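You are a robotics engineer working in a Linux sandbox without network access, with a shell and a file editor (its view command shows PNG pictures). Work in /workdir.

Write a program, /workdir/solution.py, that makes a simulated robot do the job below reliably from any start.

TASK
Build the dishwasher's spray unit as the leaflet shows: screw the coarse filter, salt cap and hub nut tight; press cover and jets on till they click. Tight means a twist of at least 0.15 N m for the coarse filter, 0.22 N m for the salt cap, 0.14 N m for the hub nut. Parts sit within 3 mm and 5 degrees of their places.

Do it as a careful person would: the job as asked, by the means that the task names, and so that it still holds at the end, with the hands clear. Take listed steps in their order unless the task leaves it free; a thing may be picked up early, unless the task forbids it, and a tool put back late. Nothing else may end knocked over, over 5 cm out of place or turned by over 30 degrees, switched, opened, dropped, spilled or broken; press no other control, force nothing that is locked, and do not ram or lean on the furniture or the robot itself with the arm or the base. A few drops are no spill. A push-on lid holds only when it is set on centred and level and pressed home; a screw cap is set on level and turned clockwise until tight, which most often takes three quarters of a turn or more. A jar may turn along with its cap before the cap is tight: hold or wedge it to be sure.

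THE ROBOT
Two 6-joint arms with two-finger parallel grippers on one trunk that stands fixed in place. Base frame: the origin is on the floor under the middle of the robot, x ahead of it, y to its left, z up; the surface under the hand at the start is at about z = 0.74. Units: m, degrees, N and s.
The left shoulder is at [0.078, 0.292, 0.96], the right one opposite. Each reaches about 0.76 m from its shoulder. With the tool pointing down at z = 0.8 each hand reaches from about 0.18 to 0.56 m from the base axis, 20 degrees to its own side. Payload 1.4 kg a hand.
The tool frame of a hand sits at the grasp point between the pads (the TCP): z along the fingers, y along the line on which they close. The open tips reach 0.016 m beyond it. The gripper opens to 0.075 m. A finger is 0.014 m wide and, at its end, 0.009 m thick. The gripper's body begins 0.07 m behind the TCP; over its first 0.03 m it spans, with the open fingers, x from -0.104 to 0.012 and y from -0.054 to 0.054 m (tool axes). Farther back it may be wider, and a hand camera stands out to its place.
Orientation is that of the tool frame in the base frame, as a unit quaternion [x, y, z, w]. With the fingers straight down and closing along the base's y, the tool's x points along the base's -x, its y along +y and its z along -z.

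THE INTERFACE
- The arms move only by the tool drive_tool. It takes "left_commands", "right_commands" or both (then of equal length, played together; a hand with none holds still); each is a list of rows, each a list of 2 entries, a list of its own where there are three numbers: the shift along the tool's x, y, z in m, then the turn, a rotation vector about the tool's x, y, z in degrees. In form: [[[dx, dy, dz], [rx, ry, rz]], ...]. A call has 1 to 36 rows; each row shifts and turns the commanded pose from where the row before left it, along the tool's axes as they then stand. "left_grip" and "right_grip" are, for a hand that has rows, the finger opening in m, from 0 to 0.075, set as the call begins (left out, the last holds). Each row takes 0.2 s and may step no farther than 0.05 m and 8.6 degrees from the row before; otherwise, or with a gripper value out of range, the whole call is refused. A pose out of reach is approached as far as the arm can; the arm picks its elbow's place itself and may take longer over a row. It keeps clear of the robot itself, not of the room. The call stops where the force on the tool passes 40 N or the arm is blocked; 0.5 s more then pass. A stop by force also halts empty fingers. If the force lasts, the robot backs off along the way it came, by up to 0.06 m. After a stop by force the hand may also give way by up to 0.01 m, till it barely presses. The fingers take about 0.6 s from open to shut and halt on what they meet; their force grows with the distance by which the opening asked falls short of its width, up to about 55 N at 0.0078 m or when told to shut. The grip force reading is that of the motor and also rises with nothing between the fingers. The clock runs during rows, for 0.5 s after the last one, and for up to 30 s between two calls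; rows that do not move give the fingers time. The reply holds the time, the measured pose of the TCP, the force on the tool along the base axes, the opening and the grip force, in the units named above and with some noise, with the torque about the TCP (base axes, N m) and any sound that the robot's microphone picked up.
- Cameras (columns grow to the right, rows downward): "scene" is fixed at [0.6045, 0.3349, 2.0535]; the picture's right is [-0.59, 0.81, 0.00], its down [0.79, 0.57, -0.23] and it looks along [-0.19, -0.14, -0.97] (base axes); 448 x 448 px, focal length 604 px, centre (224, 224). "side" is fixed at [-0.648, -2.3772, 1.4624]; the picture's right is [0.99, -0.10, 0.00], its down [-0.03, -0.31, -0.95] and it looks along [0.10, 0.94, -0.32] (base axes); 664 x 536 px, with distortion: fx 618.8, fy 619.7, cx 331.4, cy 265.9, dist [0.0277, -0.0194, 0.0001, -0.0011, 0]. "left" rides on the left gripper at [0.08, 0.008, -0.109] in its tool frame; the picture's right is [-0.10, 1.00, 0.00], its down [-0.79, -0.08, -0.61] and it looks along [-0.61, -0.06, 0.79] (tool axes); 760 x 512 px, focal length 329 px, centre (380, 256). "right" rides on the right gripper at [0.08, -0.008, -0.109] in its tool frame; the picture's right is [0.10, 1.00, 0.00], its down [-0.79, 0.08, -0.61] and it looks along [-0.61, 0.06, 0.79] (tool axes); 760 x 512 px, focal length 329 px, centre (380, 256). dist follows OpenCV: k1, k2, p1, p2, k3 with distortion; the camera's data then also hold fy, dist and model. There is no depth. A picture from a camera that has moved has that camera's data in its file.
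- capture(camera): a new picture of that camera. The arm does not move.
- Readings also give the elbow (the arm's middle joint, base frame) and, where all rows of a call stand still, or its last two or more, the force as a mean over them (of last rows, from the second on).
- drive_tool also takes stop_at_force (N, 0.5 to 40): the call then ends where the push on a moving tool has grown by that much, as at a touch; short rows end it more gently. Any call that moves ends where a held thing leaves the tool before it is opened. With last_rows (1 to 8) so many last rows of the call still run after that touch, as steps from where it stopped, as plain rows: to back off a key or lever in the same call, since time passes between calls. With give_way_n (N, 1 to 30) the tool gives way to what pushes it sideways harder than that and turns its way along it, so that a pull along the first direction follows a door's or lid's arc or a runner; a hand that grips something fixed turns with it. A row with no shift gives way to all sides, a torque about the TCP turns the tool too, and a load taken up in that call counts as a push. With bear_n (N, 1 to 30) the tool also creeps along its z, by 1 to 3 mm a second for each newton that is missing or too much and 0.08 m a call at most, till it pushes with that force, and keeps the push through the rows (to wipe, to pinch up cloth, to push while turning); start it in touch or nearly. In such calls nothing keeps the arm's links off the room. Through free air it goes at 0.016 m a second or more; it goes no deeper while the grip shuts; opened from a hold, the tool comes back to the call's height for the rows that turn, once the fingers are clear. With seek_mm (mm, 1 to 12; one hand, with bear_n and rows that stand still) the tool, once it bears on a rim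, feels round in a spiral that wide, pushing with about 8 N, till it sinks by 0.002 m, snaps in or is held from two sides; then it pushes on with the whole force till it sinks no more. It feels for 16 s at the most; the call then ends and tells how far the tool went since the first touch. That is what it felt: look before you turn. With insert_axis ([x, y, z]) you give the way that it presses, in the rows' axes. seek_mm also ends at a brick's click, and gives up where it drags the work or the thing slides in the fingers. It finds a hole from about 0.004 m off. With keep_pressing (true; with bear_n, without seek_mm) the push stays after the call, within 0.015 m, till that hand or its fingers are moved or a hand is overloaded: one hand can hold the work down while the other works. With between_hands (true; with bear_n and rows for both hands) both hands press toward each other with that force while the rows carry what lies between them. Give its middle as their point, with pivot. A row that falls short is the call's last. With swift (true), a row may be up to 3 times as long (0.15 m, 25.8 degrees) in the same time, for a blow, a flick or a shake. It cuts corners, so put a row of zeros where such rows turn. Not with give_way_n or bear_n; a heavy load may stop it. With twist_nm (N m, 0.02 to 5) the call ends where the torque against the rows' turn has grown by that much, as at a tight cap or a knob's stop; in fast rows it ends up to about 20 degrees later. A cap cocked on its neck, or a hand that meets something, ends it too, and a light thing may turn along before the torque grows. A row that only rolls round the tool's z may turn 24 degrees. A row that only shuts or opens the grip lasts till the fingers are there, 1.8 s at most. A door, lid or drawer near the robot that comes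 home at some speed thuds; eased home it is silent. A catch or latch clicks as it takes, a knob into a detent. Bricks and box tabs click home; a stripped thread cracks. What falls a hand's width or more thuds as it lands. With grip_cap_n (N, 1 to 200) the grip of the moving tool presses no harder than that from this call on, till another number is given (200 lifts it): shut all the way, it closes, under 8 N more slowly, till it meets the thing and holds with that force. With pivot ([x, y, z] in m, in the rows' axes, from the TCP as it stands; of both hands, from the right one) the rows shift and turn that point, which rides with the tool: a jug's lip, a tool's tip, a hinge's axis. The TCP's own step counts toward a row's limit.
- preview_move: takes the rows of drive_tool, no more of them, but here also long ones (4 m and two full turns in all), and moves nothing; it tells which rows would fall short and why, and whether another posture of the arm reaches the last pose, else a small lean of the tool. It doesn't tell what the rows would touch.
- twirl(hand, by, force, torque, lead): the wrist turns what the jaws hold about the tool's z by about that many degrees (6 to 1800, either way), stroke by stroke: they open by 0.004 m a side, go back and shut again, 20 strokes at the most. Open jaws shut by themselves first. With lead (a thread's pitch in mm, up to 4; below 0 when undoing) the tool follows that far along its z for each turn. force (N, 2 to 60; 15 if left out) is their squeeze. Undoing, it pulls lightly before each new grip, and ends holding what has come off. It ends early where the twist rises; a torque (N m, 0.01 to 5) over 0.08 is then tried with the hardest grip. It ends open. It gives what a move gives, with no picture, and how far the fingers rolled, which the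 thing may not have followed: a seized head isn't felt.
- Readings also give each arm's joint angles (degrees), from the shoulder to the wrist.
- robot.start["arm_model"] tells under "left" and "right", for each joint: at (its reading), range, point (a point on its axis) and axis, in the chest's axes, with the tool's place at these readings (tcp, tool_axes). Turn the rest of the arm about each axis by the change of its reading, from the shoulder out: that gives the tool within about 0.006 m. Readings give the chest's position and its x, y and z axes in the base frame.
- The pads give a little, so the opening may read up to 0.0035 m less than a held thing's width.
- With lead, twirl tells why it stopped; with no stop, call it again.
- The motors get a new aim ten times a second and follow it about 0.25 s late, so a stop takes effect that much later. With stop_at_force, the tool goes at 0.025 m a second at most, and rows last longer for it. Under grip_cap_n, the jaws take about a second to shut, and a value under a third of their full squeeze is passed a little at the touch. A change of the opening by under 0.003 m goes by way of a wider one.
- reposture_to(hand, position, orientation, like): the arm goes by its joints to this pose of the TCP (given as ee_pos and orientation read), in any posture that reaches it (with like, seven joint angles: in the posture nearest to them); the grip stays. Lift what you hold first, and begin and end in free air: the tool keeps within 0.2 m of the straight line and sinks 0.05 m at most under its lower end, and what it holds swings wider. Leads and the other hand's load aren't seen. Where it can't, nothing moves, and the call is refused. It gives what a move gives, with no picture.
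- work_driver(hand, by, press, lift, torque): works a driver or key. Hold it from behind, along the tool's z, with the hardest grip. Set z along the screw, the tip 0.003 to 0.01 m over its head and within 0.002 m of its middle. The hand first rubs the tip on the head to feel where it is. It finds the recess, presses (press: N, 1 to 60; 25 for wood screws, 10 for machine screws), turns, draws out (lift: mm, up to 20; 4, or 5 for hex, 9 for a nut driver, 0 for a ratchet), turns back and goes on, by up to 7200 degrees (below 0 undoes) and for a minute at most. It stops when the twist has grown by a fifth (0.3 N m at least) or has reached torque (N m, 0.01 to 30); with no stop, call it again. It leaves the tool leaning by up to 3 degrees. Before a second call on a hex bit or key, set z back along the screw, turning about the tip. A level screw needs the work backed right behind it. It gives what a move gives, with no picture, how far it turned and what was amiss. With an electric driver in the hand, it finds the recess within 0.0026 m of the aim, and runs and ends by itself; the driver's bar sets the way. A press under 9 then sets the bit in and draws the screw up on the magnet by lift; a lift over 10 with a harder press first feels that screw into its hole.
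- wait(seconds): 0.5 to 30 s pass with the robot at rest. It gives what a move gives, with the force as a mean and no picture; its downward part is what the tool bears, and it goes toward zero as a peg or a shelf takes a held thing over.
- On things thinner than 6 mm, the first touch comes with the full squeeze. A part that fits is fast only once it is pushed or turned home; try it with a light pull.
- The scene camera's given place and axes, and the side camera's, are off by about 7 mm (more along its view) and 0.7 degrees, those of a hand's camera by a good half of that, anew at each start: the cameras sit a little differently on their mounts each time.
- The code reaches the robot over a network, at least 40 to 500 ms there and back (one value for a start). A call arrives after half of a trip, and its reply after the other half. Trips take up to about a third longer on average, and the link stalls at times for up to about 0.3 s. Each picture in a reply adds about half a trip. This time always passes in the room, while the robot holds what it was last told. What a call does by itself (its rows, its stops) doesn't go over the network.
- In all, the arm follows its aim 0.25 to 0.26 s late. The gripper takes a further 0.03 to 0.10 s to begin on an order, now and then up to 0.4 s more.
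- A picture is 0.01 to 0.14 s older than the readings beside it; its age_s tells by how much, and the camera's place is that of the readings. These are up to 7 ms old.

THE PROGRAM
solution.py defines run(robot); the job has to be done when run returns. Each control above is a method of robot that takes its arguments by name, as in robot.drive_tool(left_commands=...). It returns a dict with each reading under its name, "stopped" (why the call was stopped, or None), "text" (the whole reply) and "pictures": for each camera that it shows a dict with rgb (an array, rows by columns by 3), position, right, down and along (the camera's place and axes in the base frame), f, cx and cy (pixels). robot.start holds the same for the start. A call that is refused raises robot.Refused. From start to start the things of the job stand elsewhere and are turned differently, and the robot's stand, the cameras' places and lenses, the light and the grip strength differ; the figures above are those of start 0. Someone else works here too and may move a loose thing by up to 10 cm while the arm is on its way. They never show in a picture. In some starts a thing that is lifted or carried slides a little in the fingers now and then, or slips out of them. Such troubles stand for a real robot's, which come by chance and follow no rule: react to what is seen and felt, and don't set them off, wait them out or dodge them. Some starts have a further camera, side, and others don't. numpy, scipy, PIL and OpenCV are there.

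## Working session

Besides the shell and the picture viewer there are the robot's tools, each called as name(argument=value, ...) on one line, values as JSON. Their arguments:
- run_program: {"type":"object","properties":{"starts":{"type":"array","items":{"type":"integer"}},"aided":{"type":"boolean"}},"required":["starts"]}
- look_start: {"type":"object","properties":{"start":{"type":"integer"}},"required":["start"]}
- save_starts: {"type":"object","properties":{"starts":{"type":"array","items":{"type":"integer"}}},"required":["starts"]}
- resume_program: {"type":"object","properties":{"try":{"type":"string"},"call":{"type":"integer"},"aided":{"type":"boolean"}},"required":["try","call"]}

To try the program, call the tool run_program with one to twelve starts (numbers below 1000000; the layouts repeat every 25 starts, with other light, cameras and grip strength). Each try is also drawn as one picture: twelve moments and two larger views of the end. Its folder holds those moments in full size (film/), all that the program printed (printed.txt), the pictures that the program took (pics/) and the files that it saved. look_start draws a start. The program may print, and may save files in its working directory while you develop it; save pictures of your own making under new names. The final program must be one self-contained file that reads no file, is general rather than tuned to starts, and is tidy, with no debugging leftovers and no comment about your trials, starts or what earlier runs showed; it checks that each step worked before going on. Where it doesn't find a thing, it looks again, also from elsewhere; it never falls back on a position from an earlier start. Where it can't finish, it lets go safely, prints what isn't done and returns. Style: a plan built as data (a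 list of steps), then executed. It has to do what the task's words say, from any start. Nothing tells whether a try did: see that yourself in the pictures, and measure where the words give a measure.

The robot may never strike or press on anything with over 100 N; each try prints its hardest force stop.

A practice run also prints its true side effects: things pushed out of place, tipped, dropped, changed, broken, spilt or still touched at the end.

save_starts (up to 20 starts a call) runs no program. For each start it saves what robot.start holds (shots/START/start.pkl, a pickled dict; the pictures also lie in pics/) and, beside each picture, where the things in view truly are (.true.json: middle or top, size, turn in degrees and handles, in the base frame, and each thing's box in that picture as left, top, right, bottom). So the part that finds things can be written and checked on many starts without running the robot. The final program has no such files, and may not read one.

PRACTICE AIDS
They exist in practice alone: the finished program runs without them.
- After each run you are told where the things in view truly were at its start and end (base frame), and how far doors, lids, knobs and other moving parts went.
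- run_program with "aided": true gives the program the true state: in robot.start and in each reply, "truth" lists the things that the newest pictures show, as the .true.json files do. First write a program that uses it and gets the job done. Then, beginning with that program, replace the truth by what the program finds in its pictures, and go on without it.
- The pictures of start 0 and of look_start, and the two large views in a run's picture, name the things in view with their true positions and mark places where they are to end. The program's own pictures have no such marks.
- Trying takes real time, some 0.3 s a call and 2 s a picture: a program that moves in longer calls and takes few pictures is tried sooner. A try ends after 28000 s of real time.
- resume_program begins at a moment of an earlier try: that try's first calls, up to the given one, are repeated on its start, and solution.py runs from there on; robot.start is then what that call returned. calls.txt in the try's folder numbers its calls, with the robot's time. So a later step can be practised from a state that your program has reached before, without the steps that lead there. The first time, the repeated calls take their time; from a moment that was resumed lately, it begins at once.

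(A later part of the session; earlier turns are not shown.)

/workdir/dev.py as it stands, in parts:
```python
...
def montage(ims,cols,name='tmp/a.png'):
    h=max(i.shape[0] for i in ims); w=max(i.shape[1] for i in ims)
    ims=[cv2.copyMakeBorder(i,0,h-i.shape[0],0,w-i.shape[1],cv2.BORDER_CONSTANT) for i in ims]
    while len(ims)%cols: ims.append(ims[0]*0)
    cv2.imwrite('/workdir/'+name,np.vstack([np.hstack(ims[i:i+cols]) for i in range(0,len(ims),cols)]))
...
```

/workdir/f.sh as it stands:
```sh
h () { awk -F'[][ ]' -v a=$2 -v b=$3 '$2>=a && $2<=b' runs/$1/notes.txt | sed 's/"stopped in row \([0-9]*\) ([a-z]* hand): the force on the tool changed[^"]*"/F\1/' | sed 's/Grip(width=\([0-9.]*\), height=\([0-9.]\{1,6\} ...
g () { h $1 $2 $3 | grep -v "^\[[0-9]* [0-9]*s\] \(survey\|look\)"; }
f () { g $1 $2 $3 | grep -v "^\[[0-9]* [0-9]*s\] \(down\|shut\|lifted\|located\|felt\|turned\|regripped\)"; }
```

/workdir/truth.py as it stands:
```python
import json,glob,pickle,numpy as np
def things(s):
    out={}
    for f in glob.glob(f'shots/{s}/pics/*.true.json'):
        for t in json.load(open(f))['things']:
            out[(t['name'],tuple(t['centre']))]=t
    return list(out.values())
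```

```bash
cd /workdir; . f.sh; cat runs/038_start147/printed.txt | head -40; grep -n "=====\|FAIL\|STOP\|blocked\|pair" runs/038_start147/notes.txt | sed 's/Grip(width=\([0-9.]*\), height=\([0-9.]\{1,6\}\)[0-9]*.*xy=\(([^)]*)\).*roll=\([-0-9]*\)[^)]*)/w\1 h\2 \3 r\4/' | cut -c1-200 | head -90
```

```text
Mishap at 'lay mesh plate': the fingers met something beside it.
Mishap at 'screw coarse filter': it is not where it was.
Mishap at 'lay spray arm': the fingers met something beside it.
Mishap at 'screw hub nut': the fingers did not close on it.
Mishap at 'screw hub nut': it is not where it was.
Mishap at 'screw hub nut': the fingers met something beside it.
Mishap at 'screw hub nut': the fingers met something beside it.
Mishap at 'screw hub nut': the fingers did not close on it.
Mishap at 'screw hub nut': it is not where it was.
Mishap at 'press orange jet': it is not where it was.
Mishap at 'press orange jet': it does not go home.
Mishap at 'press orange jet': it does not go home.
Mishap at 'press orange jet': it does not go home.
Mishap at 'press orange jet': it does not go home.
Mishap at 'press orange jet': it is not where it was.
Mishap at 'press orange jet': it does not go home.
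Mishap at 'press orange jet': it does not go home.
Gave up at 'press orange jet'. Not done: press orange jet, press orange jet, press white jet, press white jet, align spray arm, check spray arm, align spray arm
11:[38 73s] ===== drain valve 5.3 right w0.018 h0.014 (0, 0) r0 tilt 0 0 [ 102.6 -134.2    0.    -0.    -0.     6. ] [-36.  40.  44.]
28:[72 140s] ===== pump cover 15.2 right w0.032 h0.0090 (0, 0) r0 tilt 21 0 [  10.8 -331.9    0.    -0.    -0.     6. ] [  57. -360.    0.]
37:[99 180s] ===== pump cover 5.3 right w0.032 h0.004 (0, 0) r0 tilt 0 0 [  55.7 -361.     0.     0.     0.    59.7] [-36.  40.  58.]
54:[132 230s] ===== mesh plate 42.0 left w0.012 h0.005 (0.01, -0.036) r0 tilt 39 0 [ 28.2 280.7   0.   -0.   -0.    4.1] [-89. 280.   0.]
57:[146 263s] blocked 0.005147038269488597 [-0.4  1.5  8.5  0.3 -0.7  0. ] [ 35.4 245.7  30.   -5.  140.3   2.1] [4.0, -2.3, -0.9]
58:[146 263s] FAILURE lay mesh plate the fingers met something beside it 
59:[147 265s] ===== mesh plate 50.1 left w0.012 h0.005 (0.01, -0.036) r0 tilt 39 0 [ 30.2 279.9  -0.4  -0.   -0.    4.1] [-89. 280.   0.]
68:[171 304s] ===== mesh plate 33.7 left w0.038 h0.005 (0.012, -0.036) r0 tilt 34 0 [-85.2 281.2   0.    0.    0.  -11.9] [ 0. 50. 78.]
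85:[212 371s] ===== fine filter 4.1 right w0.056 h0.057 (0, 0) r0 tilt 0 0 [ 221.  -129.2    0.    -0.    -0.    24. ] [ 0. 95. 23.]
100:[250 438s] ===== coarse filter 9.9 right w0.056 h0.034 (0, 0) r0 tilt 14 0 [ -60.4 -138.3    0.    -0.     0.   -62.1] [ 189. -100.    0.]
109:[277 484s] ===== coarse filter 4.7 right w0.012 h0.0475 (0, 0) r0 tilt 0 195 [ 188.8 -100.7    0.     0.     0.   -54. ] [ 0. 95. 48.]
111:[280 488s] FAILURE screw coarse filter it is not where it was 
112:[281 492s] ===== coarse filter 4.7 right w0.012 h0.0475 (0, 0) r0 tilt 0 195 [ 188.8 -101.4    0.    -0.    -0.    93. ] [ 0. 95. 48.]
138:[340 600s] ===== salt seal 3.1 right w0.052 h0.0005 (0, 0) r0 tilt 0 0 [ 107.2 -199.9   14.    -0.    -0.    42. ] [  0. -78.  78.]
155:[368 644s] ===== salt cap 5.9 right w0.052 h0.005 (0, 0) r0 tilt 0 70 [ 156.5 -352.8    0.    -0.    -0.    -6. ] [  0. -78.  83.]
196:[468 824s] ===== bearing washer 2.6 right w0.034 h0.0005 (0, 0) r0 tilt 0 0 [ 117.6 -273.5   14.    -0.     0.   -48. ] [  0.   0. 101.]
212:[505 881s] ===== spray arm 22.5 right w0.0275 h0.003 (-0.13, 0) r0 tilt 25 0 [182.9 240.3   0.    0.   -0.   93.9] [ 231. -100.    0.]
215:[517 901s] blocked 0.017654046706071194 [-1.6 -9.8 10.4 -0.4  0.3  0. ] [ 193.5   96.    32.1 -117.8  110.4   26. ] [1.7, 0.7, -0.2]
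216:[517 901s] FAILURE lay spray arm the fingers met something beside it 
217:[518 904s] ===== spray arm 30.6 right w0.0275 h0.003 (-0.13, 0) r0 tilt 25 0 [186.2 240.2   1.2   0.    0.   93.8] [ 231. -100.    0.]
226:[547 946s] ===== spray arm 3.1 right w0.046 h0.004 (0, 0) r0 tilt 0 0 [231.3 -99.5   0.    0.    0.   96. ] [  0.   0. 107.]
251:[604 1027s] ===== hub nut 4.0 right w0.033 h0.004 (0, 0) r0 tilt 0 195 [ 232.1 -334.5    0.     0.    -0.    -6. ] [  0.   0. 123.]
256:[622 1052s] FAILURE screw hub nut the fingers did not close on it 
257:[624 1056s] ===== hub nut 4.0 right w0.033 h0.004 (0, 0) r0 tilt 0 195 [ 231.4 -334.3    0.     0.    -0.    18. ] [  0.   0. 123.]
259:[627 1060s] FAILURE screw hub nut it is not where it was 
260:[628 1063s] ===== hub nut 4.0 right w0.033 h0.004 (0, 0) r0 tilt 0 195 [ 279.7 -366.9    0.     0.    -0.    -6. ] [  0.   0. 123.]
264:[641 1080s] STOP stopped in row 3 (right hand): the force on the tool passed its limit at 42 N (the readings are from after the stop); the commanded pose is now the measured one
269:[644 1086s] blocked 0.02 [ 0.8 -2.7 38.  -1.5  0.3 -0.9] [ 280.4 -372.1   58.   -10.8 -179.5    2.3] [-13.1, 14.8, 29.0]
270:[644 1086s] FAILURE screw hub nut the fingers met something beside it 
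277:[663 1130s] ===== hub nut 4.0 right w0.033 h0.004 (0, 0) r0 tilt 0 195 [ 279.  -367.1    0.     0.     0.   -30. ] [  0.   0. 123.]
283:[682 1159s] STOP stopped in row 3 (right hand): the arm was blocked (forearm on something outside); the commanded pose is now the measured one
284:[682 1159s] blocked 0 [-9.   0.1 14.6 -2.6  2.3 -1.1] [ 270.1 -369.2   34.6  -47.8 -171.9    4.9] [-0.3, 1.4, 4.0]
285:[682 1159s] FAILURE screw hub nut the fingers met something beside it 
286:[684 1162s] ===== hub nut 4.0 right w0.033 h0.004 (0, 0) r0 tilt 0 195 [ 279.1 -369.3    0.     0.    -0.    18. ] [  0.   0. 123.]
291:[693 1177s] STOP stopped in row 5 (right hand): the force on the tool passed its limit at 40 N (the readings are from after the stop); the commanded pose is now the measured one
296:[707 1193s] FAILURE screw hub nut the fingers did not close on it 
297:[708 1195s] ===== hub nut 4.1 right w0.033 h0.004 (0, 0) r0 tilt 0 195 [ 278.5 -366.4    0.    -0.    -0.    42. ] [  0.   0. 123.]
299:[711 1200s] FAILURE screw hub nut it is not where it was 
300:[712 1202s] ===== hub nut 3.9 right w0.033 h0.004 (0, 0) r0 tilt 0 195 [ 170.3 -324.5    0.     0.     0.     0. ] [  0.   0. 123.]
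350:[840 1501s] pair 10.0 90 right
359:[858 1536s] ===== orange jet 11.4 right w0.016 h0.004 (0, 0) r0 tilt 21 0 [-86.4  66.    0.   -0.   -0.  168. ] [-111.  200.    0.]
368:[878 1576s] ===== orange jet 3.7 left w0.016 h0.004 (0, 0) r0 tilt 0 0 [-110.6  197.8    0.     0.     0.    78.3] [-130.   -3.  120.]
370:[884 1594s] FAILURE press orange jet it is not where it was 
371:[885 1597s] pair 2.0 0 right
372:[885 1597s] ===== orange jet 4.1 left w0.016 h0.004 (0, 0) r0 tilt 0 0 [-76.5 204.9   0.    0.    0.  120. ] [-130.   -3.  120.]
428:[1044 1860s] FAILURE press orange jet it does not go home 
432:[1059 1888s] pair 1.5 0 right
433:[1059 1888s] ===== orange jet 3.8 left w0.016 h0.004 (0, 0) r0 tilt 0 0 [-112.4  199.5    0.     0.     0.   101.9] [-130.    5.  120.]
480:[1214 2133s] FAILURE press orange jet it does not go home 
492:[1247 2219s] pair 1.6 0 right
493:[1247 2219s] ===== orange jet 4.3 left w0.016 h0.004 (0, 0) r0 tilt 0 0 [-114.6  201.     0.    -0.     0.    54. ] [-130.    4.  120.]
547:[1382 2463s] FAILURE press orange jet it does not go home 
551:[1398 2494s] pair 1.4 0 right
552:[1398 2494s] ===== orange jet 5.0 left w0.016 h0.004 (0, 0) r0 tilt 10 0 [-109.7  199.8    0.     0.     0.    12.1] [-130.   10.  120.]
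599:[1522 2702s] FAILURE press orange jet it does not go home 
603:[1535 2725s] pair 1.5 0 right
604:[1535 2725s] ===== orange jet 3.8 left w0.016 h0.004 (0, 0) r0 tilt 0 0 [-110.7  241.3    0.     0.     0.   114. ] [-130.    7.  120.]
606:[1539 2736s] FAILURE press orange jet it is not where it was 
607:[1540 2739s] pair 1.5 0 right
608:[1540 2739s] ===== orange jet 3.7 left w0.016 h0.004 (0, 0) r0 tilt 0 0 [-121.6  240.     0.    -0.    -0.    90. ] [-130.    7.  120.]
663:[1679 2977s] FAILURE press orange jet it does not go home 
667:[1696 3008s] pair 1.4 0 right
668:[1696 3008s] ===== orange jet 5.1 left w0.016 h0.004 (0, 0) r0 tilt 0 0 [-113.1  199.4    0.     0.     0.    30.3] [-129.   15.  120.]
716:[1844 3245s] FAILURE press orange jet it does not go home 
```

```bash
cd /workdir; . f.sh; h 038_start147 604 712 | head -70; h 038_start147 885 1050 | head -70; ls runs/038_start147 | head -200 | tr '\n' ' ' | cut -c1-3000; cat sn.py
```

```text
[604 1027s] look right tub 0.91 92 [ 0.1 -0.6  0.3  0.   0.1 -0.1]
[604 1027s] base 0.91 92 [ 0.1 -0.5  0.2  0.   0.1 -0.1]
[604 1027s] mounted 0.91 166 [ 0.2 -0.5  1.2 -0.3 -0.1  1.6]
[604 1027s] ===== hub nut 4.0 right w0.033 h0.004 (0, 0) r0 tilt 0 195 [ 232.1 -334.5    0.     0.    -0.    -6. ] [  0.   0. 123.]
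[607 1035s] look right tub 0.00 0 [0. 0. 0. 0. 0. 0.]
[607 1035s] located hub nut [-0.7  0.1  0.   0.   0.   0. ]
[620 1049s] down [-0.1  0.7  1.9 -0.   0.2  0.2]
[621 1051s] shut 0.0 28.3 [ 1.9 -1.7 -3.7 -0.6 -0.2  0.1]
[622 1052s] FAILURE screw hub nut the fingers did not close on it 
[624 1056s] ===== hub nut 4.0 right w0.033 h0.004 (0, 0) r0 tilt 0 195 [ 231.4 -334.3    0.     0.    -0.    18. ] [  0.   0. 123.]
[627 1060s] look right tub 0.00 0 [0. 0. 0. 0. 0. 0.]
[627 1060s] FAILURE screw hub nut it is not where it was 
[628 1063s] ===== hub nut 4.0 right w0.033 h0.004 (0, 0) r0 tilt 0 195 [ 279.7 -366.9    0.     0.    -0.    -6. ] [  0.   0. 123.]
[632 1068s] look right tub 0.00 0 [0. 0. 0. 0. 0. 0.]
[632 1068s] located hub nut [-0.1 -2.6  0.  -0.  -0.  -0. ]
[640 1079s] approach False [ 3.8 -1.4 19.6 -1.1 -0.3 -1.1] [-11.5, 14.5, 30.3]
[641 1080s] STOP stopped in row 3 (right hand): the force on the tool passed its limit at 42 N (the readings are from after the stop); the commanded pose is now the measured o
[641 1080s] approach True [-5.2 -3.4 33.7 -2.2  1.7 -1.9] [-0.5, 1.5, 4.2]
[642 1082s] approach False [-1.3 -3.2 27.4 -1.8  0.3 -1.2] [-5.3, 6.1, 16.0]
[643 1084s] approach False [ 0.8 -4.9 23.  -1.7 -0.3 -1.3] [-10.2, 13.5, 22.3]
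[644 1086s] approach False [ 0.8 -2.7 18.  -1.5  0.3 -0.9] [-13.1, 14.8, 29.0]
[644 1086s] blocked 0.02 [ 0.8 -2.7 38.  -1.5  0.3 -0.9] [ 280.4 -372.1   58.   -10.8 -179.5    2.3] [-13.1, 14.8, 29.0]
[644 1086s] FAILURE screw hub nut the fingers met something beside it 
[653 1103s] look right tub 0.60 6 [ 0.1 -0.   1.  -0.1  0.1  0. ]
[653 1103s] survey right ['hub nut', 'orange jet', 'white jet']
[659 1119s] look right tub 1.00 44 [-0.1  0.2  0.9 -0.2  0.2  0.1]
[659 1119s] survey right ['hub nut', 'white jet']
[663 1130s] look right tub 0.62 26 [ 0.8  0.3 -0.4 -0.5 -0.2 -0.9]
[663 1130s] survey right []
[663 1130s] ===== hub nut 4.0 right w0.033 h0.004 (0, 0) r0 tilt 0 195 [ 279.  -367.1    0.     0.     0.   -30. ] [  0.   0. 123.]
[666 1138s] look right tub 0.00 0 [0. 0. 0. 0. 0. 0.]
[666 1138s] located hub nut [ 0.  -2.3  0.   0.  -0.  -0. ]
[672 1145s] approach False [ 3.6 -1.1  8.5 -0.6 -1.1 -0.5] [-0.9, 2.1, 6.5]
[679 1155s] approach False [ 0.3 -1.2 10.4 -1.1 -0.  -0.5] [-8.6, 9.2, 23.5]
[680 1156s] approach False [-3.2 -0.3  5.3 -1.   1.4 -0.6] [-11.2, 10.9, 23.4]
[682 1159s] STOP stopped in row 3 (right hand): the arm was blocked (forearm on something outside); the commanded pose is now the measured one
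[682 1159s] blocked 0 [-9.   0.1 14.6 -2.6  2.3 -1.1] [ 270.1 -369.2   34.6  -47.8 -171.9    4.9] [-0.3, 1.4, 4.0]
[682 1159s] FAILURE screw hub nut the fingers met something beside it 
[684 1162s] ===== hub nut 4.0 right w0.033 h0.004 (0, 0) r0 tilt 0 195 [ 279.1 -369.3    0.     0.    -0.    18. ] [  0.   0. 123.]
[689 1170s] look right tub 0.00 0 [0. 0. 0. 0. 0. 0.]
[689 1170s] located hub nut [-0.6  2.9  0.  -0.  -0.  -0. ]
[691 1174s] approach False [ 1.8  0.2 12.1  0.2 -0.3  0.2] [-8.2, 9.3, 14.6]
[692 1175s] approach False [ 3.3  5.2  4.8  0.3 -0.5  1. ] [-5.3, 8.7, 15.4]
[693 1177s] STOP stopped in row 5 (right hand): the force on the tool passed its limit at 40 N (the readings are from after the stop); the commanded pose is now the measured o
[693 1177s] approach True [ 11.5  11.4 -22.6   1.   -1.2   1.3] [0.9, 0.0, 0.0]
[694 1179s] approach False [ 0.7  0.1 -3.1 -0.  -0.2  0.3] [1.9, -1.0, -1.1]
[705 1190s] down [ 0.2 -0.5  0.6 -0.  -0.  -0.1]
[706 1192s] shut 0.0 35.1 [ 0.5 -5.4 -0.3 -0.9  0.1 -0.5]
[707 1193s] FAILURE screw hub nut the fingers did not close on it 
[708 1195s] ===== hub nut 4.1 right w0.033 h0.004 (0, 0) r0 tilt 0 195 [ 278.5 -366.4    0.    -0.    -0.    42. ] [  0.   0. 123.]
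[711 1200s] look right tub 0.00 0 [0. 0. 0. 0. 0. 0.]
[711 1200s] FAILURE screw hub nut it is not where it was 
[712 1202s] ===== hub nut 3.9 right w0.033 h0.004 (0, 0) r0 tilt 0 195 [ 170.3 -324.5    0.     0.     0.     0. ] [  0.   0. 123.]
[885 1597s] pair 2.0 0 right
[885 1597s] ===== orange jet 4.1 left w0.016 h0.004 (0, 0) r0 tilt 0 0 [-76.5 204.9   0.    0.    0.  120. ] [-130.   -3.  120.]
[888 1602s] look left tub 1.00 13 [ 0.2 -0.3 -0.1  0.   0.1 -0.4]
[888 1602s] located orange jet [ 0.  -1.7  0.  -0.  -0.   0. ]
[903 1618s] down [-1.5 -1.2 -3.6 -0.   0.2 -0.1]
[904 1619s] shut 0.0146 33.3 [-2.9 -0.8 -3.1 -0.   0.4 -0.2]
[905 1621s] lifted 0.0146 [0. 0. 0.] ['stops so far: 3, the hardest at 42 N']
[912 1640s] look right tub 0.82 40 [ 0.6 -0.3  1.9  0.   0.  -0. ]
[912 1640s] base 0.96 74 [ 1.   0.5  1.7 -0.1 -0.2  0.1]
[914 1643s] approach False [ 2.6  0.9  2.8  0.4 -0.2 -0. ] [-6.4, -0.3, -1.2]
[924 1654s] down [ 0.1 -0.4 -0.4 -0.1  0.2 -0. ]
[925 1656s] shut 0.0278 30.7 [-0.7 -0.5  1.4  0.2  0.2  0.1]
[928 1658s] look left tub 1.00 30 [ 1.  -1.4 -0.1  0.  -0.2 -0.1]
[928 1658s] in hand 0.79 19 / 0.79 19 [-0.   0.  -0.2 -0.   0.1  0. ] [ 0.4  0.1 -0.8 -0.   0.2  0. ]
[928 1658s] base 0.90 95 [ 0.3 -0.5 -0.8  0.3 -0.1 -1. ]
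[939 1668s] presented [ 0.4  0.3  8.2 -0.1  0.   0.2]
[940 1670s] lowered 8 ['stops so far: 3, the hardest at 42 N', F7] [-0.1  0.5  4.5  0.3  0.1 -0. ] [1.2, -2.7, -0.2]
[941 1673s] lowered 12 ['stops so far: 3, the hardest at 42 N', F11] [-2.   0.9  1.2  0.8 -0.2  0.2] [1.5, -3.2, 1.2]
[944 1679s] pressed 15 ['stops so far: 3, the hardest at 42 N'] [-2.3, 4.7, -0.1]
[946 1683s] pressed 20 ['stops so far: 3, the hardest at 42 N'] [-0.5, 0.7, -0.6]
[950 1691s] pressed 25 ['stops so far: 3, the hardest at 42 N'] [-2.8, 3.3, 1.7]
[955 1701s] pressed 30 ['stops so far: 3, the hardest at 42 N'] [-3.2, 5.0, 1.9]
[959 1706s] look left tub 1.00 29 [ 0.9  1.2 -0.3 -0.3  0.2 -0.3]
[959 1706s] in hand 0.88 21 / 0.88 21 [ 0.  -0.  -0.1 -0.   0.1 -0. ] [ 0.2  0.  -0.4 -0.   0.2 -0. ]
[959 1706s] base 0.78 83 [ 0.1  1.7 -1.3  0.1 -0.6 -1.4]
[970 1718s] presented [-0.7 -1.1  7.5  0.1  0.  -0.3]
[971 1720s] lowered 8 ['stops so far: 3, the hardest at 42 N', F7] [ 0.4 -0.7  4.2  0.  -0.4 -0. ] [1.3, -2.0, 1.0]
[972 1723s] lowered 12 ['stops so far: 3, the hardest at 42 N', F10] [ 0.5 -0.1  2.1  0.5 -0.8  0.1] [2.1, -2.8, 1.0]
[973 1726s] pressed 15 ['stops so far: 3, the hardest at 42 N', F13] [-0.8, 0.5, 1.3]
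[977 1733s] pressed 20 ['stops so far: 3, the hardest at 42 N'] [-2.6, 2.9, 1.4]
[981 1742s] pressed 25 ['stops so far: 3, the hardest at 42 N'] [-2.5, 2.8, 2.7]
[986 1752s] pressed 30 ['stops so far: 3, the hardest at 42 N'] [-3.0, 4.4, 1.9]
[990 1757s] look left tub 1.00 28 [ 0.9  0.5 -0.5 -0.1 -0.1  0.1]
[990 1757s] in hand 0.92 22 / 0.92 22 [ 0.1 -0.  -0.1 -0.   0.1  0. ] [ 0.3  0.  -0.5 -0.1  0.1  0. ]
[990 1757s] base 0.77 79 [ 0.3  1.1 -1.4  0.1 -0.5 -0.5]
[993 1760s] presented [0.1 0.2 7.2 0.  0.2 0. ]
[994 1762s] lowered 8 ['stops so far: 3, the hardest at 42 N', F5] [ 0.3 -0.6  3.3  0.1 -0.2  0. ] [-3.4, 4.2, -0.7]
[995 1765s] lowered 12 ['stops so far: 3, the hardest at 42 N', F10] [ 0.2 -0.4  2.   0.4 -1.1 -0.1] [-0.8, 1.6, 1.1]
[997 1769s] pressed 15 ['stops so far: 3, the hardest at 42 N'] [-2.5, 2.6, 2.9]
[1001 1776s] pressed 20 ['stops so far: 3, the hardest at 42 N'] [-1.6, 3.0, 3.0]
[1006 1786s] pressed 25 ['stops so far: 3, the hardest at 42 N'] [-3.7, 5.4, 1.8]
[1011 1796s] pressed 30 ['stops so far: 3, the hardest at 42 N'] [-3.3, 3.9, 3.0]
[1015 1800s] look left tub 1.00 28 [ 0.4 -2.1 -0.5  0.  -0.2 -0.1]
[1015 1800s] in hand 0.92 22 / 0.92 22 [-0.  -0.  -0.1 -0.   0.  -0. ] [ 0.1 -0.  -0.3 -0.  -0.1 -0. ]
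[1015 1800s] base 0.83 81 [-0.2 -1.5 -1.2  0.1 -0.6 -0.5]
[1023 1808s] presented [-0.2  0.2  7.9  0.  -0.3  0.1]
[1024 1810s] lowered 8 ['stops so far: 3, the hardest at 42 N', F7] [-0.6  1.9  3.1  0.5 -0.2  0.2] [-3.7, 4.7, -1.3]
[1025 1812s] lowered 12 ['stops so far: 3, the hardest at 42 N', F9] [-1.7  0.7  3.9  1.4 -0.3 -0. ] [2.6, -1.9, 0.6]
[1026 1814s] felt 0.001 [-0.3  0.   3.5 -0.5  0.1  0.2] [-2.7, 1.5, 3.0]
[1027 1818s] felt 0.0015 [ 2.5 -0.2  4.5 -0.4 -0.3 -0.2] [0.0, 0.0, 2.7]
[1028 1822s] felt 0.002 [ 1.4  0.3  4.5 -0.3 -0.1  0.3] [0.3, -1.1, 2.3]
[1029 1826s] felt 0.003 [ 1.1 -0.3  4.6  0.1 -0.  -0.1] [0.6, -1.9, 2.8]
[1030 1831s] felt None [-0.2 -0.2  4.5 -0.1 -0.2  0. ] [-1.4, 1.3, 1.7]
[1033 1836s] pressed 15 ['stops so far: 3, the hardest at 42 N'] [-2.0, 2.3, 2.3]
[1035 1841s] pressed 20 ['stops so far: 3, the hardest at 42 N'] [1.9, -4.6, -0.4]
[1039 1849s] pressed 25 ['stops so far: 3, the hardest at 42 N'] [-1.6, 3.1, 1.1]
[1044 1860s] pressed 30 ['stops so far: 3, the hardest at 42 N'] [-2.0, 3.4, 4.0]
[1044 1860s] FAILURE press orange jet it does not go home 
[1050 1874s] look left tub 1.00 15 [-0.   0.9  0.3 -0.  -0.   0. ]
[1050 1874s] in hand 1.00 24 / 1.00 24 [-1.7 -0.2  0.5 -0.  -0.4  0. ] [-2.6 -0.2  1.5 -0.2 -2.1 -0. ]
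calls.txt film film.png look_0004.pkl look_0007.pkl look_0013.pkl look_0016.pkl look_0020.pkl look_0025.pkl look_0028.pkl look_0032.pkl look_0035.pkl look_0038.pkl look_0041.pkl look_0051.pkl look_0072.pkl look_0075.pkl look_0094.pkl look_0103.pkl look_0115.pkl look_0132.pkl look_0138.pkl look_0150.pkl look_0166.pkl look_0175.pkl look_0194.pkl look_0212.pkl look_0217.pkl look_0232.pkl look_0250.pkl look_0254.pkl look_0272.pkl look_0280.pkl look_0284.pkl look_0300.pkl look_0335.pkl look_0340.pkl look_0343.pkl look_0353.pkl look_0368.pkl look_0371.pkl look_0379.pkl look_0468.pkl look_0471.pkl look_0489.pkl look_0505.pkl look_0509.pkl look_0522.pkl look_0542.pkl look_0552.pkl look_0565.pkl look_0585.pkl look_0604.pkl look_0607.pkl look_0627.pkl look_0632.pkl look_0653.pkl look_0659.pkl look_0663.pkl look_0666.pkl look_0689.pkl look_0711.pkl look_0715.pkl look_0730.pkl look_0837.pkl look_0840.pkl look_0843.pkl look_0858.pkl look_0863.pkl look_0873.pkl look_0884.pkl look_0888.pkl look_0912.pkl look_0928.pkl look_0959.pkl look_0990.pkl look_1015.pkl look_1050.pkl look_1063.pkl look_1081.pkl look_1100.pkl look_1128.pkl look_1158.pkl look_1184.pkl look_1221.pkl look_1236.pkl look_1240.pkl look_1244.pkl look_1247.pkl look_1253.pkl look_1271.pkl look_1279.pkl look_1302.pkl look_1334.pkl look_1361.pkl look_1389.pkl look_1402.pkl look_1417.pkl look_1435.pkl look_1464.pkl look_1485.pkl look_1505.pkl look_1526.pkl look_1539.pkl look_1543.pkl look_1555.pkl look_1566.pkl look_1600.pkl look_1625.pkl look_1660.pkl look_1687.pkl look_1701.pkl look_1722.pkl look_1738.pkl look_1769.pkl look_1802.pkl look_1825.pkl look_1852.pkl notes.txt pics printed.txt solution.py v0041_at.jpg v0051_held.jpg v0051_over.jpg v0072_done.jpg v0075_at.jpg v0094_held.jpg v0103_at.jpg v0115_held.jpg v0115_over.jpg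 v0132_done.jpg v0138_at.jpg v0150_at.jpg v0166_held.jpg v0175_at.jpg v0194_held.jpg v0194_over.jpg v0212_done.jpg v0217_at.jpg v0232_held.jpg v0232_over.jpg v0250_done.jpg v0254_at.jpg v0272_held.jpg v0284_at.jpg v0300_held.jpg v0300_over.jpg v0335_done.jpg v0340_done.jpg v0343_at.jpg v0353_held.jpg v0353_over.jpg v0368_done.jpg v0371_at.jpg v0379_held.jpg v0379_over.jpg v0468_done.jpg v0471_at.jpg v0489_held.jpg v0489_over.jpg v0505_done.jpg v0509_at.jpg v0522_at.jpg v0542_held.jpg v0552_at.jpg v0565_held.jpg v0565_over.jpg v0585_held.jpg v0585_over.jpg v0604_done.jpg v0607_at.jpg v0632_at.jpg v0666_at.jpg v0689_at.jpg v0715_at.jpg v0730_held.jpg v0730_over.jpg v0837_done.jpg v0863_at.jpg v0873_held.jpg v0888_at.jpg v0928_held.jpg v0928_over.jpg v0959_held.jpg v0959_over.jpg v0990_held.jpg v0990_over.jpg v1015_held.jpg v1015_over.jpg v1050_held.jpg v1063_at.jpg v1100_held.jpg v1100_over.jpg v1128_held.jpg v1128_over.jpg v1158_held.jpg v1158_over.jpg v1184_held.jpg v1184_over.jpg 
from dev import *
run=sys.argv[1]; fs=[]
for a in sys.argv[2:]: fs+=sorted(glob.glob(f'runs/{run}/v{int(a):04d}*'))[-1:] if a.isdigit() else []
montage([cv2.putText(cv2.imread(f),f.split('/')[-1],(4,18),0,.6,(0,0,255),2) for f in fs],3)
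```

```bash
cd /workdir; python3 sn.py 038_start147 607 632 928 959 1100 1128; ls runs/038_start147/film; sed -n 605,625p runs/038_start147/calls.txt | cut -c1-260;  sed -n 938,958p runs/038_start147/calls.txt | cut -c1-260
```

```text
00_0s.png
01_55s.png
02_165s.png
03_273s.png
04_540s.png
05_831s.png
06_1137s.png
07_1405s.png
08_1919s.png
09_2360s.png
10_3054s.png
11_3292s.png
605 1033.9 s drive_tool
606 1035.0 s wait
607 1035.1 s capture
608 1036.7 s drive_tool
609 1038.6 s drive_tool
610 1039.4 s drive_tool
611 1041.4 s drive_tool
612 1042.2 s drive_tool
613 1043.1 s drive_tool
614 1043.9 s drive_tool
615 1044.7 s drive_tool
616 1045.5 s drive_tool
617 1046.3 s drive_tool
618 1047.1 s drive_tool
619 1048.0 s drive_tool
620 1048.9 s drive_tool
621 1051.1 s drive_tool
622 1052.3 s drive_tool
623 1053.1 s drive_tool
624 1055.6 s drive_tool
625 1058.7 s drive_tool
938 1667.5 s drive_tool
939 1668.3 s drive_tool
940 1670.4 s drive_tool
941 1673.3 s drive_tool
942 1676.5 s drive_tool
943 1677.8 s drive_tool
944 1678.6 s drive_tool
945 1682.3 s drive_tool
946 1683.1 s drive_tool
947 1688.0 s drive_tool
948 1689.3 s drive_tool
949 1690.3 s drive_tool
950 1691.1 s drive_tool
951 1696.8 s drive_tool
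952 1698.4 s drive_tool
953 1699.6 s drive_tool
954 1700.6 s drive_tool
955 1701.4 s drive_tool
956 1703.4 s drive_tool
957 1704.8 s drive_tool
958 1705.9 s wait
```

View /workdir/tmp/a.png

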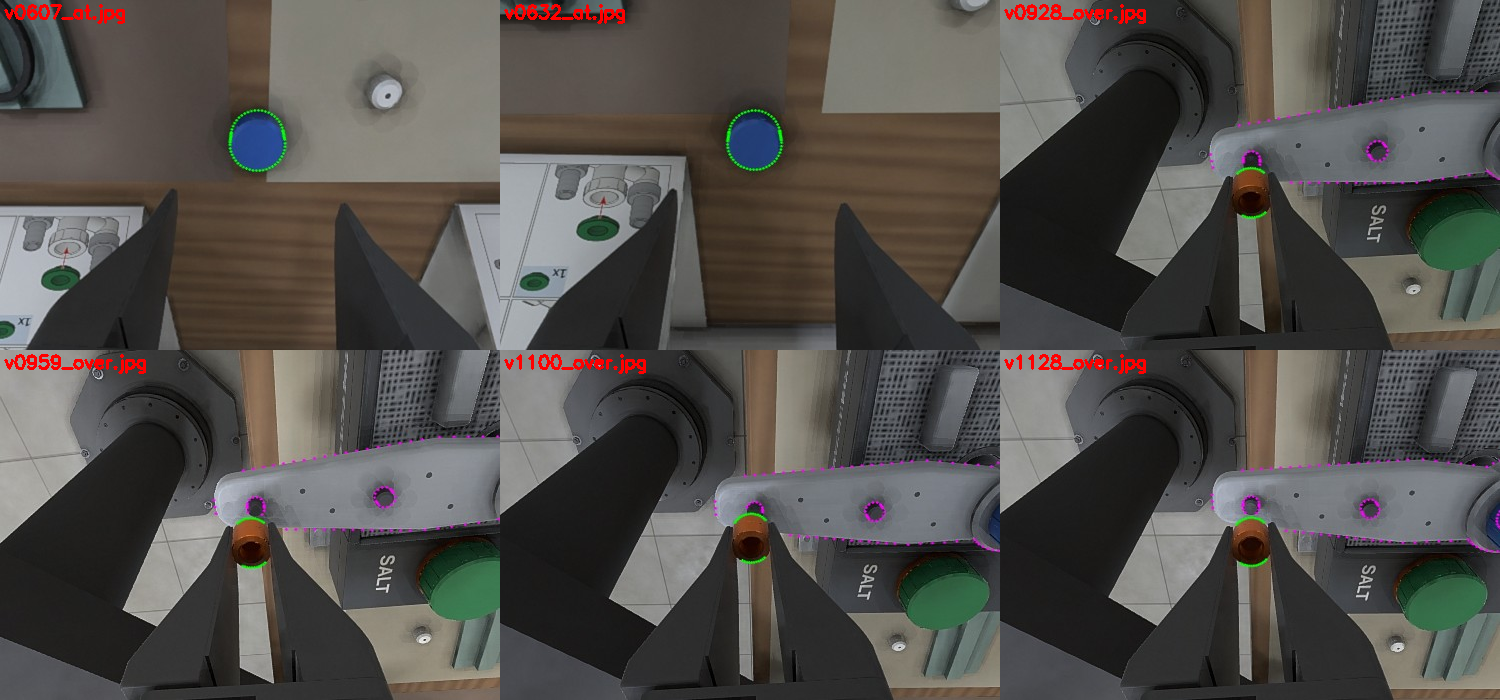

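View /workdir/runs/038_start147/film.png

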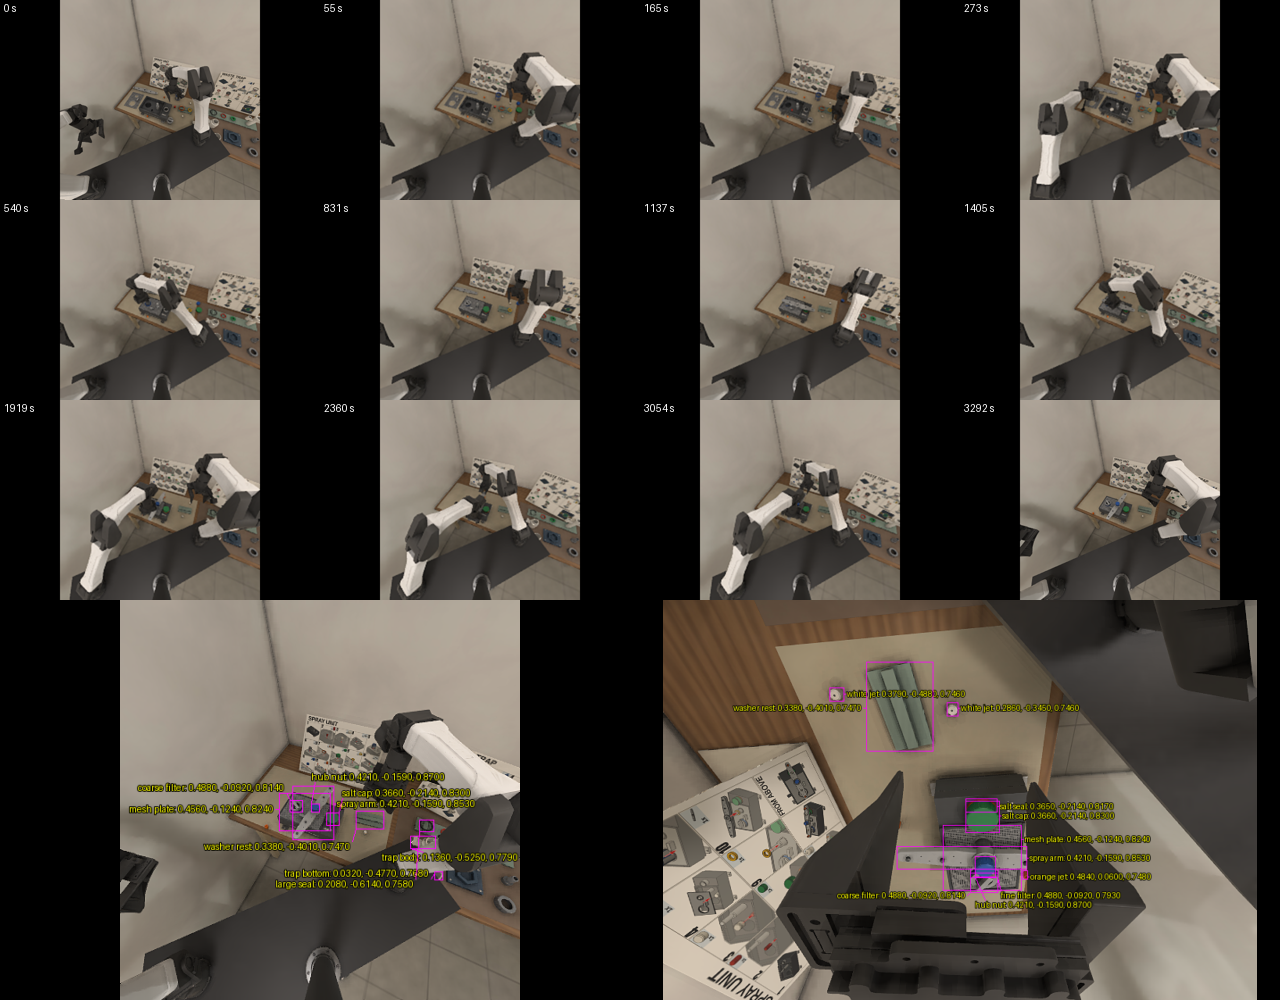

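```bash
cd /workdir; . f.sh; h 038_start147 840 890 | cut -c1-150; cat > tmp/zoom.py <<'E'
from dev import *
fs=sys.argv[1:]
ims=[]
for f in fs:
    f=sorted(glob.glob('runs/'+f+'*'))[-1]
    im=cv2.imread(f); im=im[90:240,175:325]
    ims.append(cv2.putText(cv2.resize(im,None,fx=3,fy=3,interpolation=cv2.INTER_CUBIC),f[5:],(4,18),0,.5,(0,0,255),1))
montage(ims,3)
E
ls runs/038_start145/v*at.jpg | tail -5; PYTHONPATH=. python3 tmp/zoom.py 038_start147/v0863 038_start147/v0873 038_start147/v0888 038_start147/v1063 $(ls runs/038_start145/v*at.jpg | tail -4 | head -2 | sed 's/runs.//')
```

```text
[840 1501s] look right tub 0.93 87 [ 0.6 -0.2 -0.7 -0.3  0.1 -0.2]
[840 1501s] base 0.98 153 [ 1.  -1.4  0.5 -0.2 -0.1  1.4]
[840 1501s] align 1.2489272172583838
[840 1501s] pair 10.0 90 right
[843 1505s] look right tub 0.92 80 [-0.2  1.3  0.1 -0.2 -0.1  0.2]
[843 1505s] base 0.98 153 [-0.1  0.   1.1 -0.2 -0.1  0.3]
[843 1505s] align -89.65631218505425
[849 1514s] down [ 0.5  0.1 -0.2 -0.5  0.2 -0.2]
[850 1515s] shut 0.045 29.8 [ 0.6  0.7 -0.1 -0.2  0.2 -0. ]
[858 1536s] look right tub 0.96 78 [ 1.1 -0.5 -0.2  0.1  0.1 -0.1]
[858 1536s] base 0.96 154 [ 0.8 -0.2  0.5 -0.1  0.   0. ]
[858 1536s] align -0.0080148873591952
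[858 1536s] ===== orange jet 11.4 right w0.016 h0.004 (0, 0) r0 tilt 21 0 [-86.4  66.    0.   -0.   -0.  168. ] [-111.  200.    0.]
[863 1552s] look right tub 0.89 42 [ 0.3 -0.8 -0.4 -0.  -0.1  0. ]
[863 1552s] located orange jet [ 0.5 -1.6 -0.  -0.   0.  -0. ]
[866 1557s] down [-0.1 -0.1 -0.8  0.3  0.3  0.2]
[867 1559s] shut 0.015 30.5 [-0.2 -0.7 -2.3 -0.   0.3 -0. ]
[869 1562s] lifted 0.015 [-0.01  0.    0.  ] ['stops so far: 3, the hardest at 42 N']
[873 1569s] look right tub 0.00 0 [0. 0. 0. 0. 0. 0.]
[873 1569s] in hand 0.52 13 / 0.86 25 [ 1.8 -0.2  0.2 -0.  -0.   0. ] [-0.3 -0.   3.4 -0.  -3.8 -0. ]
[875 1572s] aside ['stops so far: 3, the hardest at 42 N', F3] [ 0.4 -2.2  4.8 -0.8  0.2  0.3]
[878 1576s] ===== orange jet 3.7 left w0.016 h0.004 (0, 0) r0 tilt 0 0 [-110.6  197.8    0.     0.     0.    78.3] [-130.   -3.  120.]
[884 1594s] look left tub 1.00 23 [-0.   1.7  0.3 -0.1 -0.   0.2]
[884 1594s] FAILURE press orange jet it is not where it was 
[885 1597s] pair 2.0 0 right
[885 1597s] ===== orange jet 4.1 left w0.016 h0.004 (0, 0) r0 tilt 0 0 [-76.5 204.9   0.    0.    0.  120. ] [-130.   -3.  120.]
[888 1602s] look left tub 1.00 13 [ 0.2 -0.3 -0.1  0.   0.1 -0.4]
[888 1602s] located orange jet [ 0.  -1.7  0.  -0.  -0.   0. ]
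runs/038_start145/v0637_at.jpg
runs/038_start145/v0691_at.jpg
runs/038_start145/v0748_at.jpg
runs/038_start145/v0780_at.jpg
runs/038_start145/v0822_at.jpgTraceback (most recent call last):
  File "/workdir/tmp/zoom.py", line 1, in <module>
    from dev import *
  File "/workdir/dev.py", line 3, in <module>
    for _m in open('/workdir/src/ORDER').read().split(): exec(compile(open(f'/workdir/src/{_m}.py').read(),f'src/{_m}.py','exec'))
                                                         ~~~~^^^^^^^^^^^^^^^^^^^^^^^^^^^^^^^^^^^^^^^^^^^^^^^^^^^^^^^^^^^^^^^^^^^^^
  File "src/geom.py", line 6, in <module>
    import cv2
ModuleNotFoundError: No module named 'cv2'
```

View /workdir/tmp/a.png

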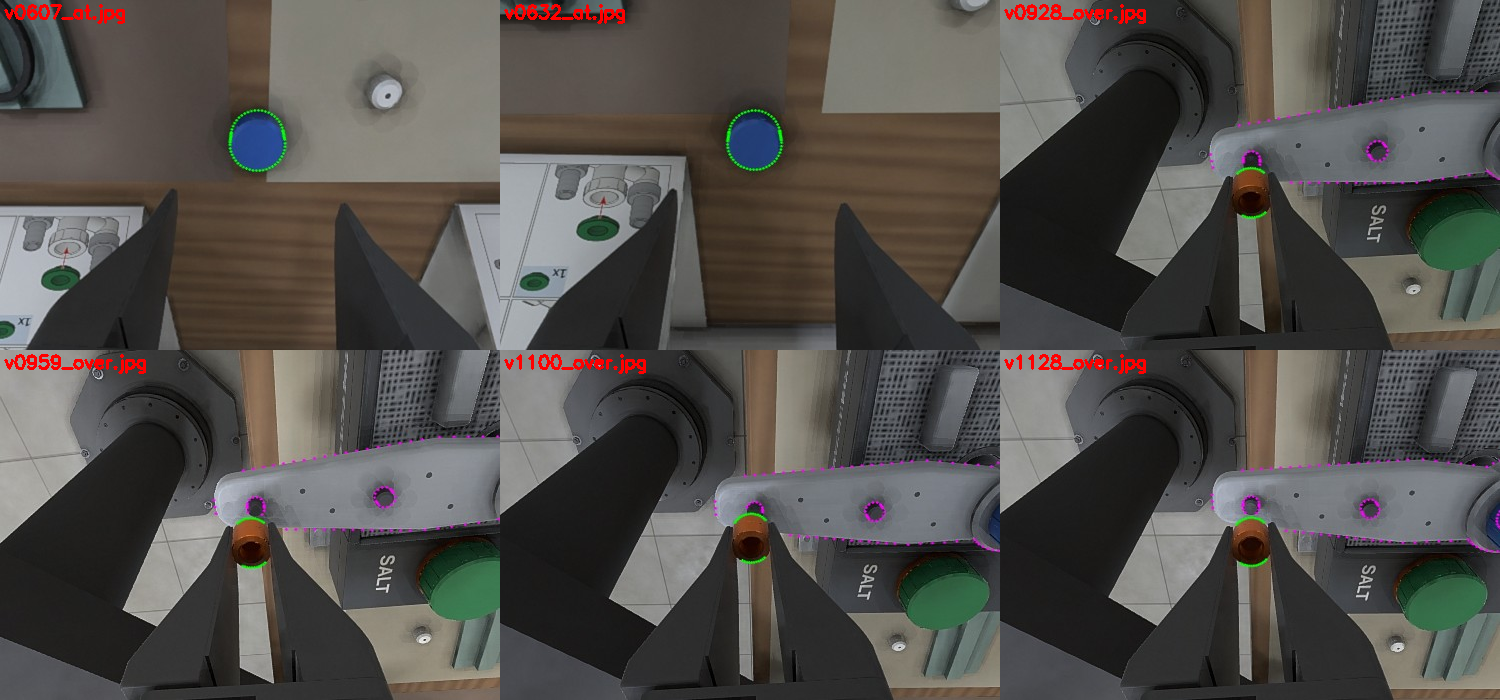

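```bash
cd /workdir; echo $PYTHONPATH; mv tmp/zoom.py zoom.py; python3 zoom.py 038_start147/v0863 038_start147/v0873 038_start147/v0888 038_start147/v1063 $(ls runs/038_start145/v*at.jpg | tail -4 | head -2 | sed 's/runs.//'); cat dev.py ed.py
```

```text
import os; os.environ['OMP_NUM_THREADS']=os.environ['OPENBLAS_NUM_THREADS']='1'
import pickle,sys,glob,time
for _m in open('/workdir/src/ORDER').read().split(): exec(compile(open(f'/workdir/src/{_m}.py').read(),f'src/{_m}.py','exec'))
np.set_printoptions(precision=2,suppress=True,linewidth=200)
def read(pic): return pose(pic['position'],Rotation.from_matrix(np.array([pic['right'],pic['down'],pic['along']]).T).as_matrix())
def MOUNT(h):
    s=1 if h=='left' else -1
    return pose((.08,s*.00786,-.109),Rotation.from_matrix([[-s*.0974,-.787,-.6092],[.99525,-s*.0772,-s*.0594],[0,-.6121,.7908]]).as_matrix())
def canvas(pic,z=1,gain=1): return cv2.resize(np.clip(pic.rgb[:,:,::-1]*gain,0,255).astype('uint8'),None,fx=z,fy=z,interpolation=cv2.INTER_CUBIC)
def draw(im,pic,shape,at,others=(),col=(0,255,0),z=1,masked=True):
    for u in pic.edges(shape,at,others,masked)[2]: cv2.circle(im,np.int32(((u+.5)*z-.5)*16),12,col,-1,cv2.LINE_AA,4)
def montage(ims,cols,name='tmp/a.png'):
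    h=max(i.shape[0] for i in ims); w=max(i.shape[1] for i in ims)
    ims=[cv2.copyMakeBorder(i,0,h-i.shape[0],0,w-i.shape[1],cv2.BORDER_CONSTANT) for i in ims]
    while len(ims)%cols: ims.append(ims[0]*0)
    cv2.imwrite('/workdir/'+name,np.vstack([np.hstack(ims[i:i+cols]) for i in range(0,len(ims),cols)]))
from truth import things as _things
def layout(s):
    """true poses: tub, list of (name, pose)"""
    T={}
    for k in (s%25,s%25+25):
        for t in _things(k): T[t['name'],tuple(t['centre'])]=t
    T=list(T.values()); T=[t for i,t in enumerate(T) if not any(u['name']==t['name'] and np.linalg.norm(np.subtract(u['centre'],t['centre']))<.005 for u in T[:i])]
    P=lambda t:pose((*t['centre'][:2],t['foot_top_z'][0]),turn(Z,float(t['yaw'])))
    c=[t for t in T if t['name']=='crumb catcher']
    tub=P(c[0])@pose((-.41,.05,0),turn(Z,90.)) if c else None
    return tub,[(t['name'],P(t)) for t in T]
cv2.setNumThreads(1)
_sums={}
def relook(run,call):
    """-> picture, scene, record of a logged look"""
    d=pickle.load(open(f'/workdir/runs/{run}/look_{call:04d}.pkl','rb'))
    if run not in _sums: _sums[run]={int(cv2.imread(f).sum()):f for f in glob.glob(f'/workdir/runs/{run}/pics/*t.png')}
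    d['shot']['rgb']=cv2.imread(_sums[run][d['sum']])[:,:,::-1]
    S=Scene(inverse(d['tub']))
    for p,T,l in zip(S.parts,d['poses'],d['loose']): p.pose,p.loose=T,l
    d['tool']=d['camera']@inverse(d['mount'])
    return Picture(d['shot'],d['camera'],d['mount'],d['width']),S,d
def looks(run): return sorted(int(f[-8:-4]) for f in glob.glob(f'/workdir/runs/{run}/look_*.pkl'))
def mm(T,B=None): return np.round(difference(T,pose() if B is None else B)*([1000]*3+[57.3]*3),1)
def sub(f,a,b,n=1):
    f=f if '/' in f or f.endswith('.py') else f'src/{f}.py'
    s=open(f).read(); assert a in s,(f,a); open(f,'w').write(s.replace(a,b) if n==0 else s.replace(a,b,n))
def between(f,a,b,new):
    f=f if '/' in f or f.endswith('.py') else f'src/{f}.py'
    s=open(f).read(); i=s.index(a); j=s.index(b,i) if b else len(s); open(f,'w').write(s[:i]+new+s[j:])
```

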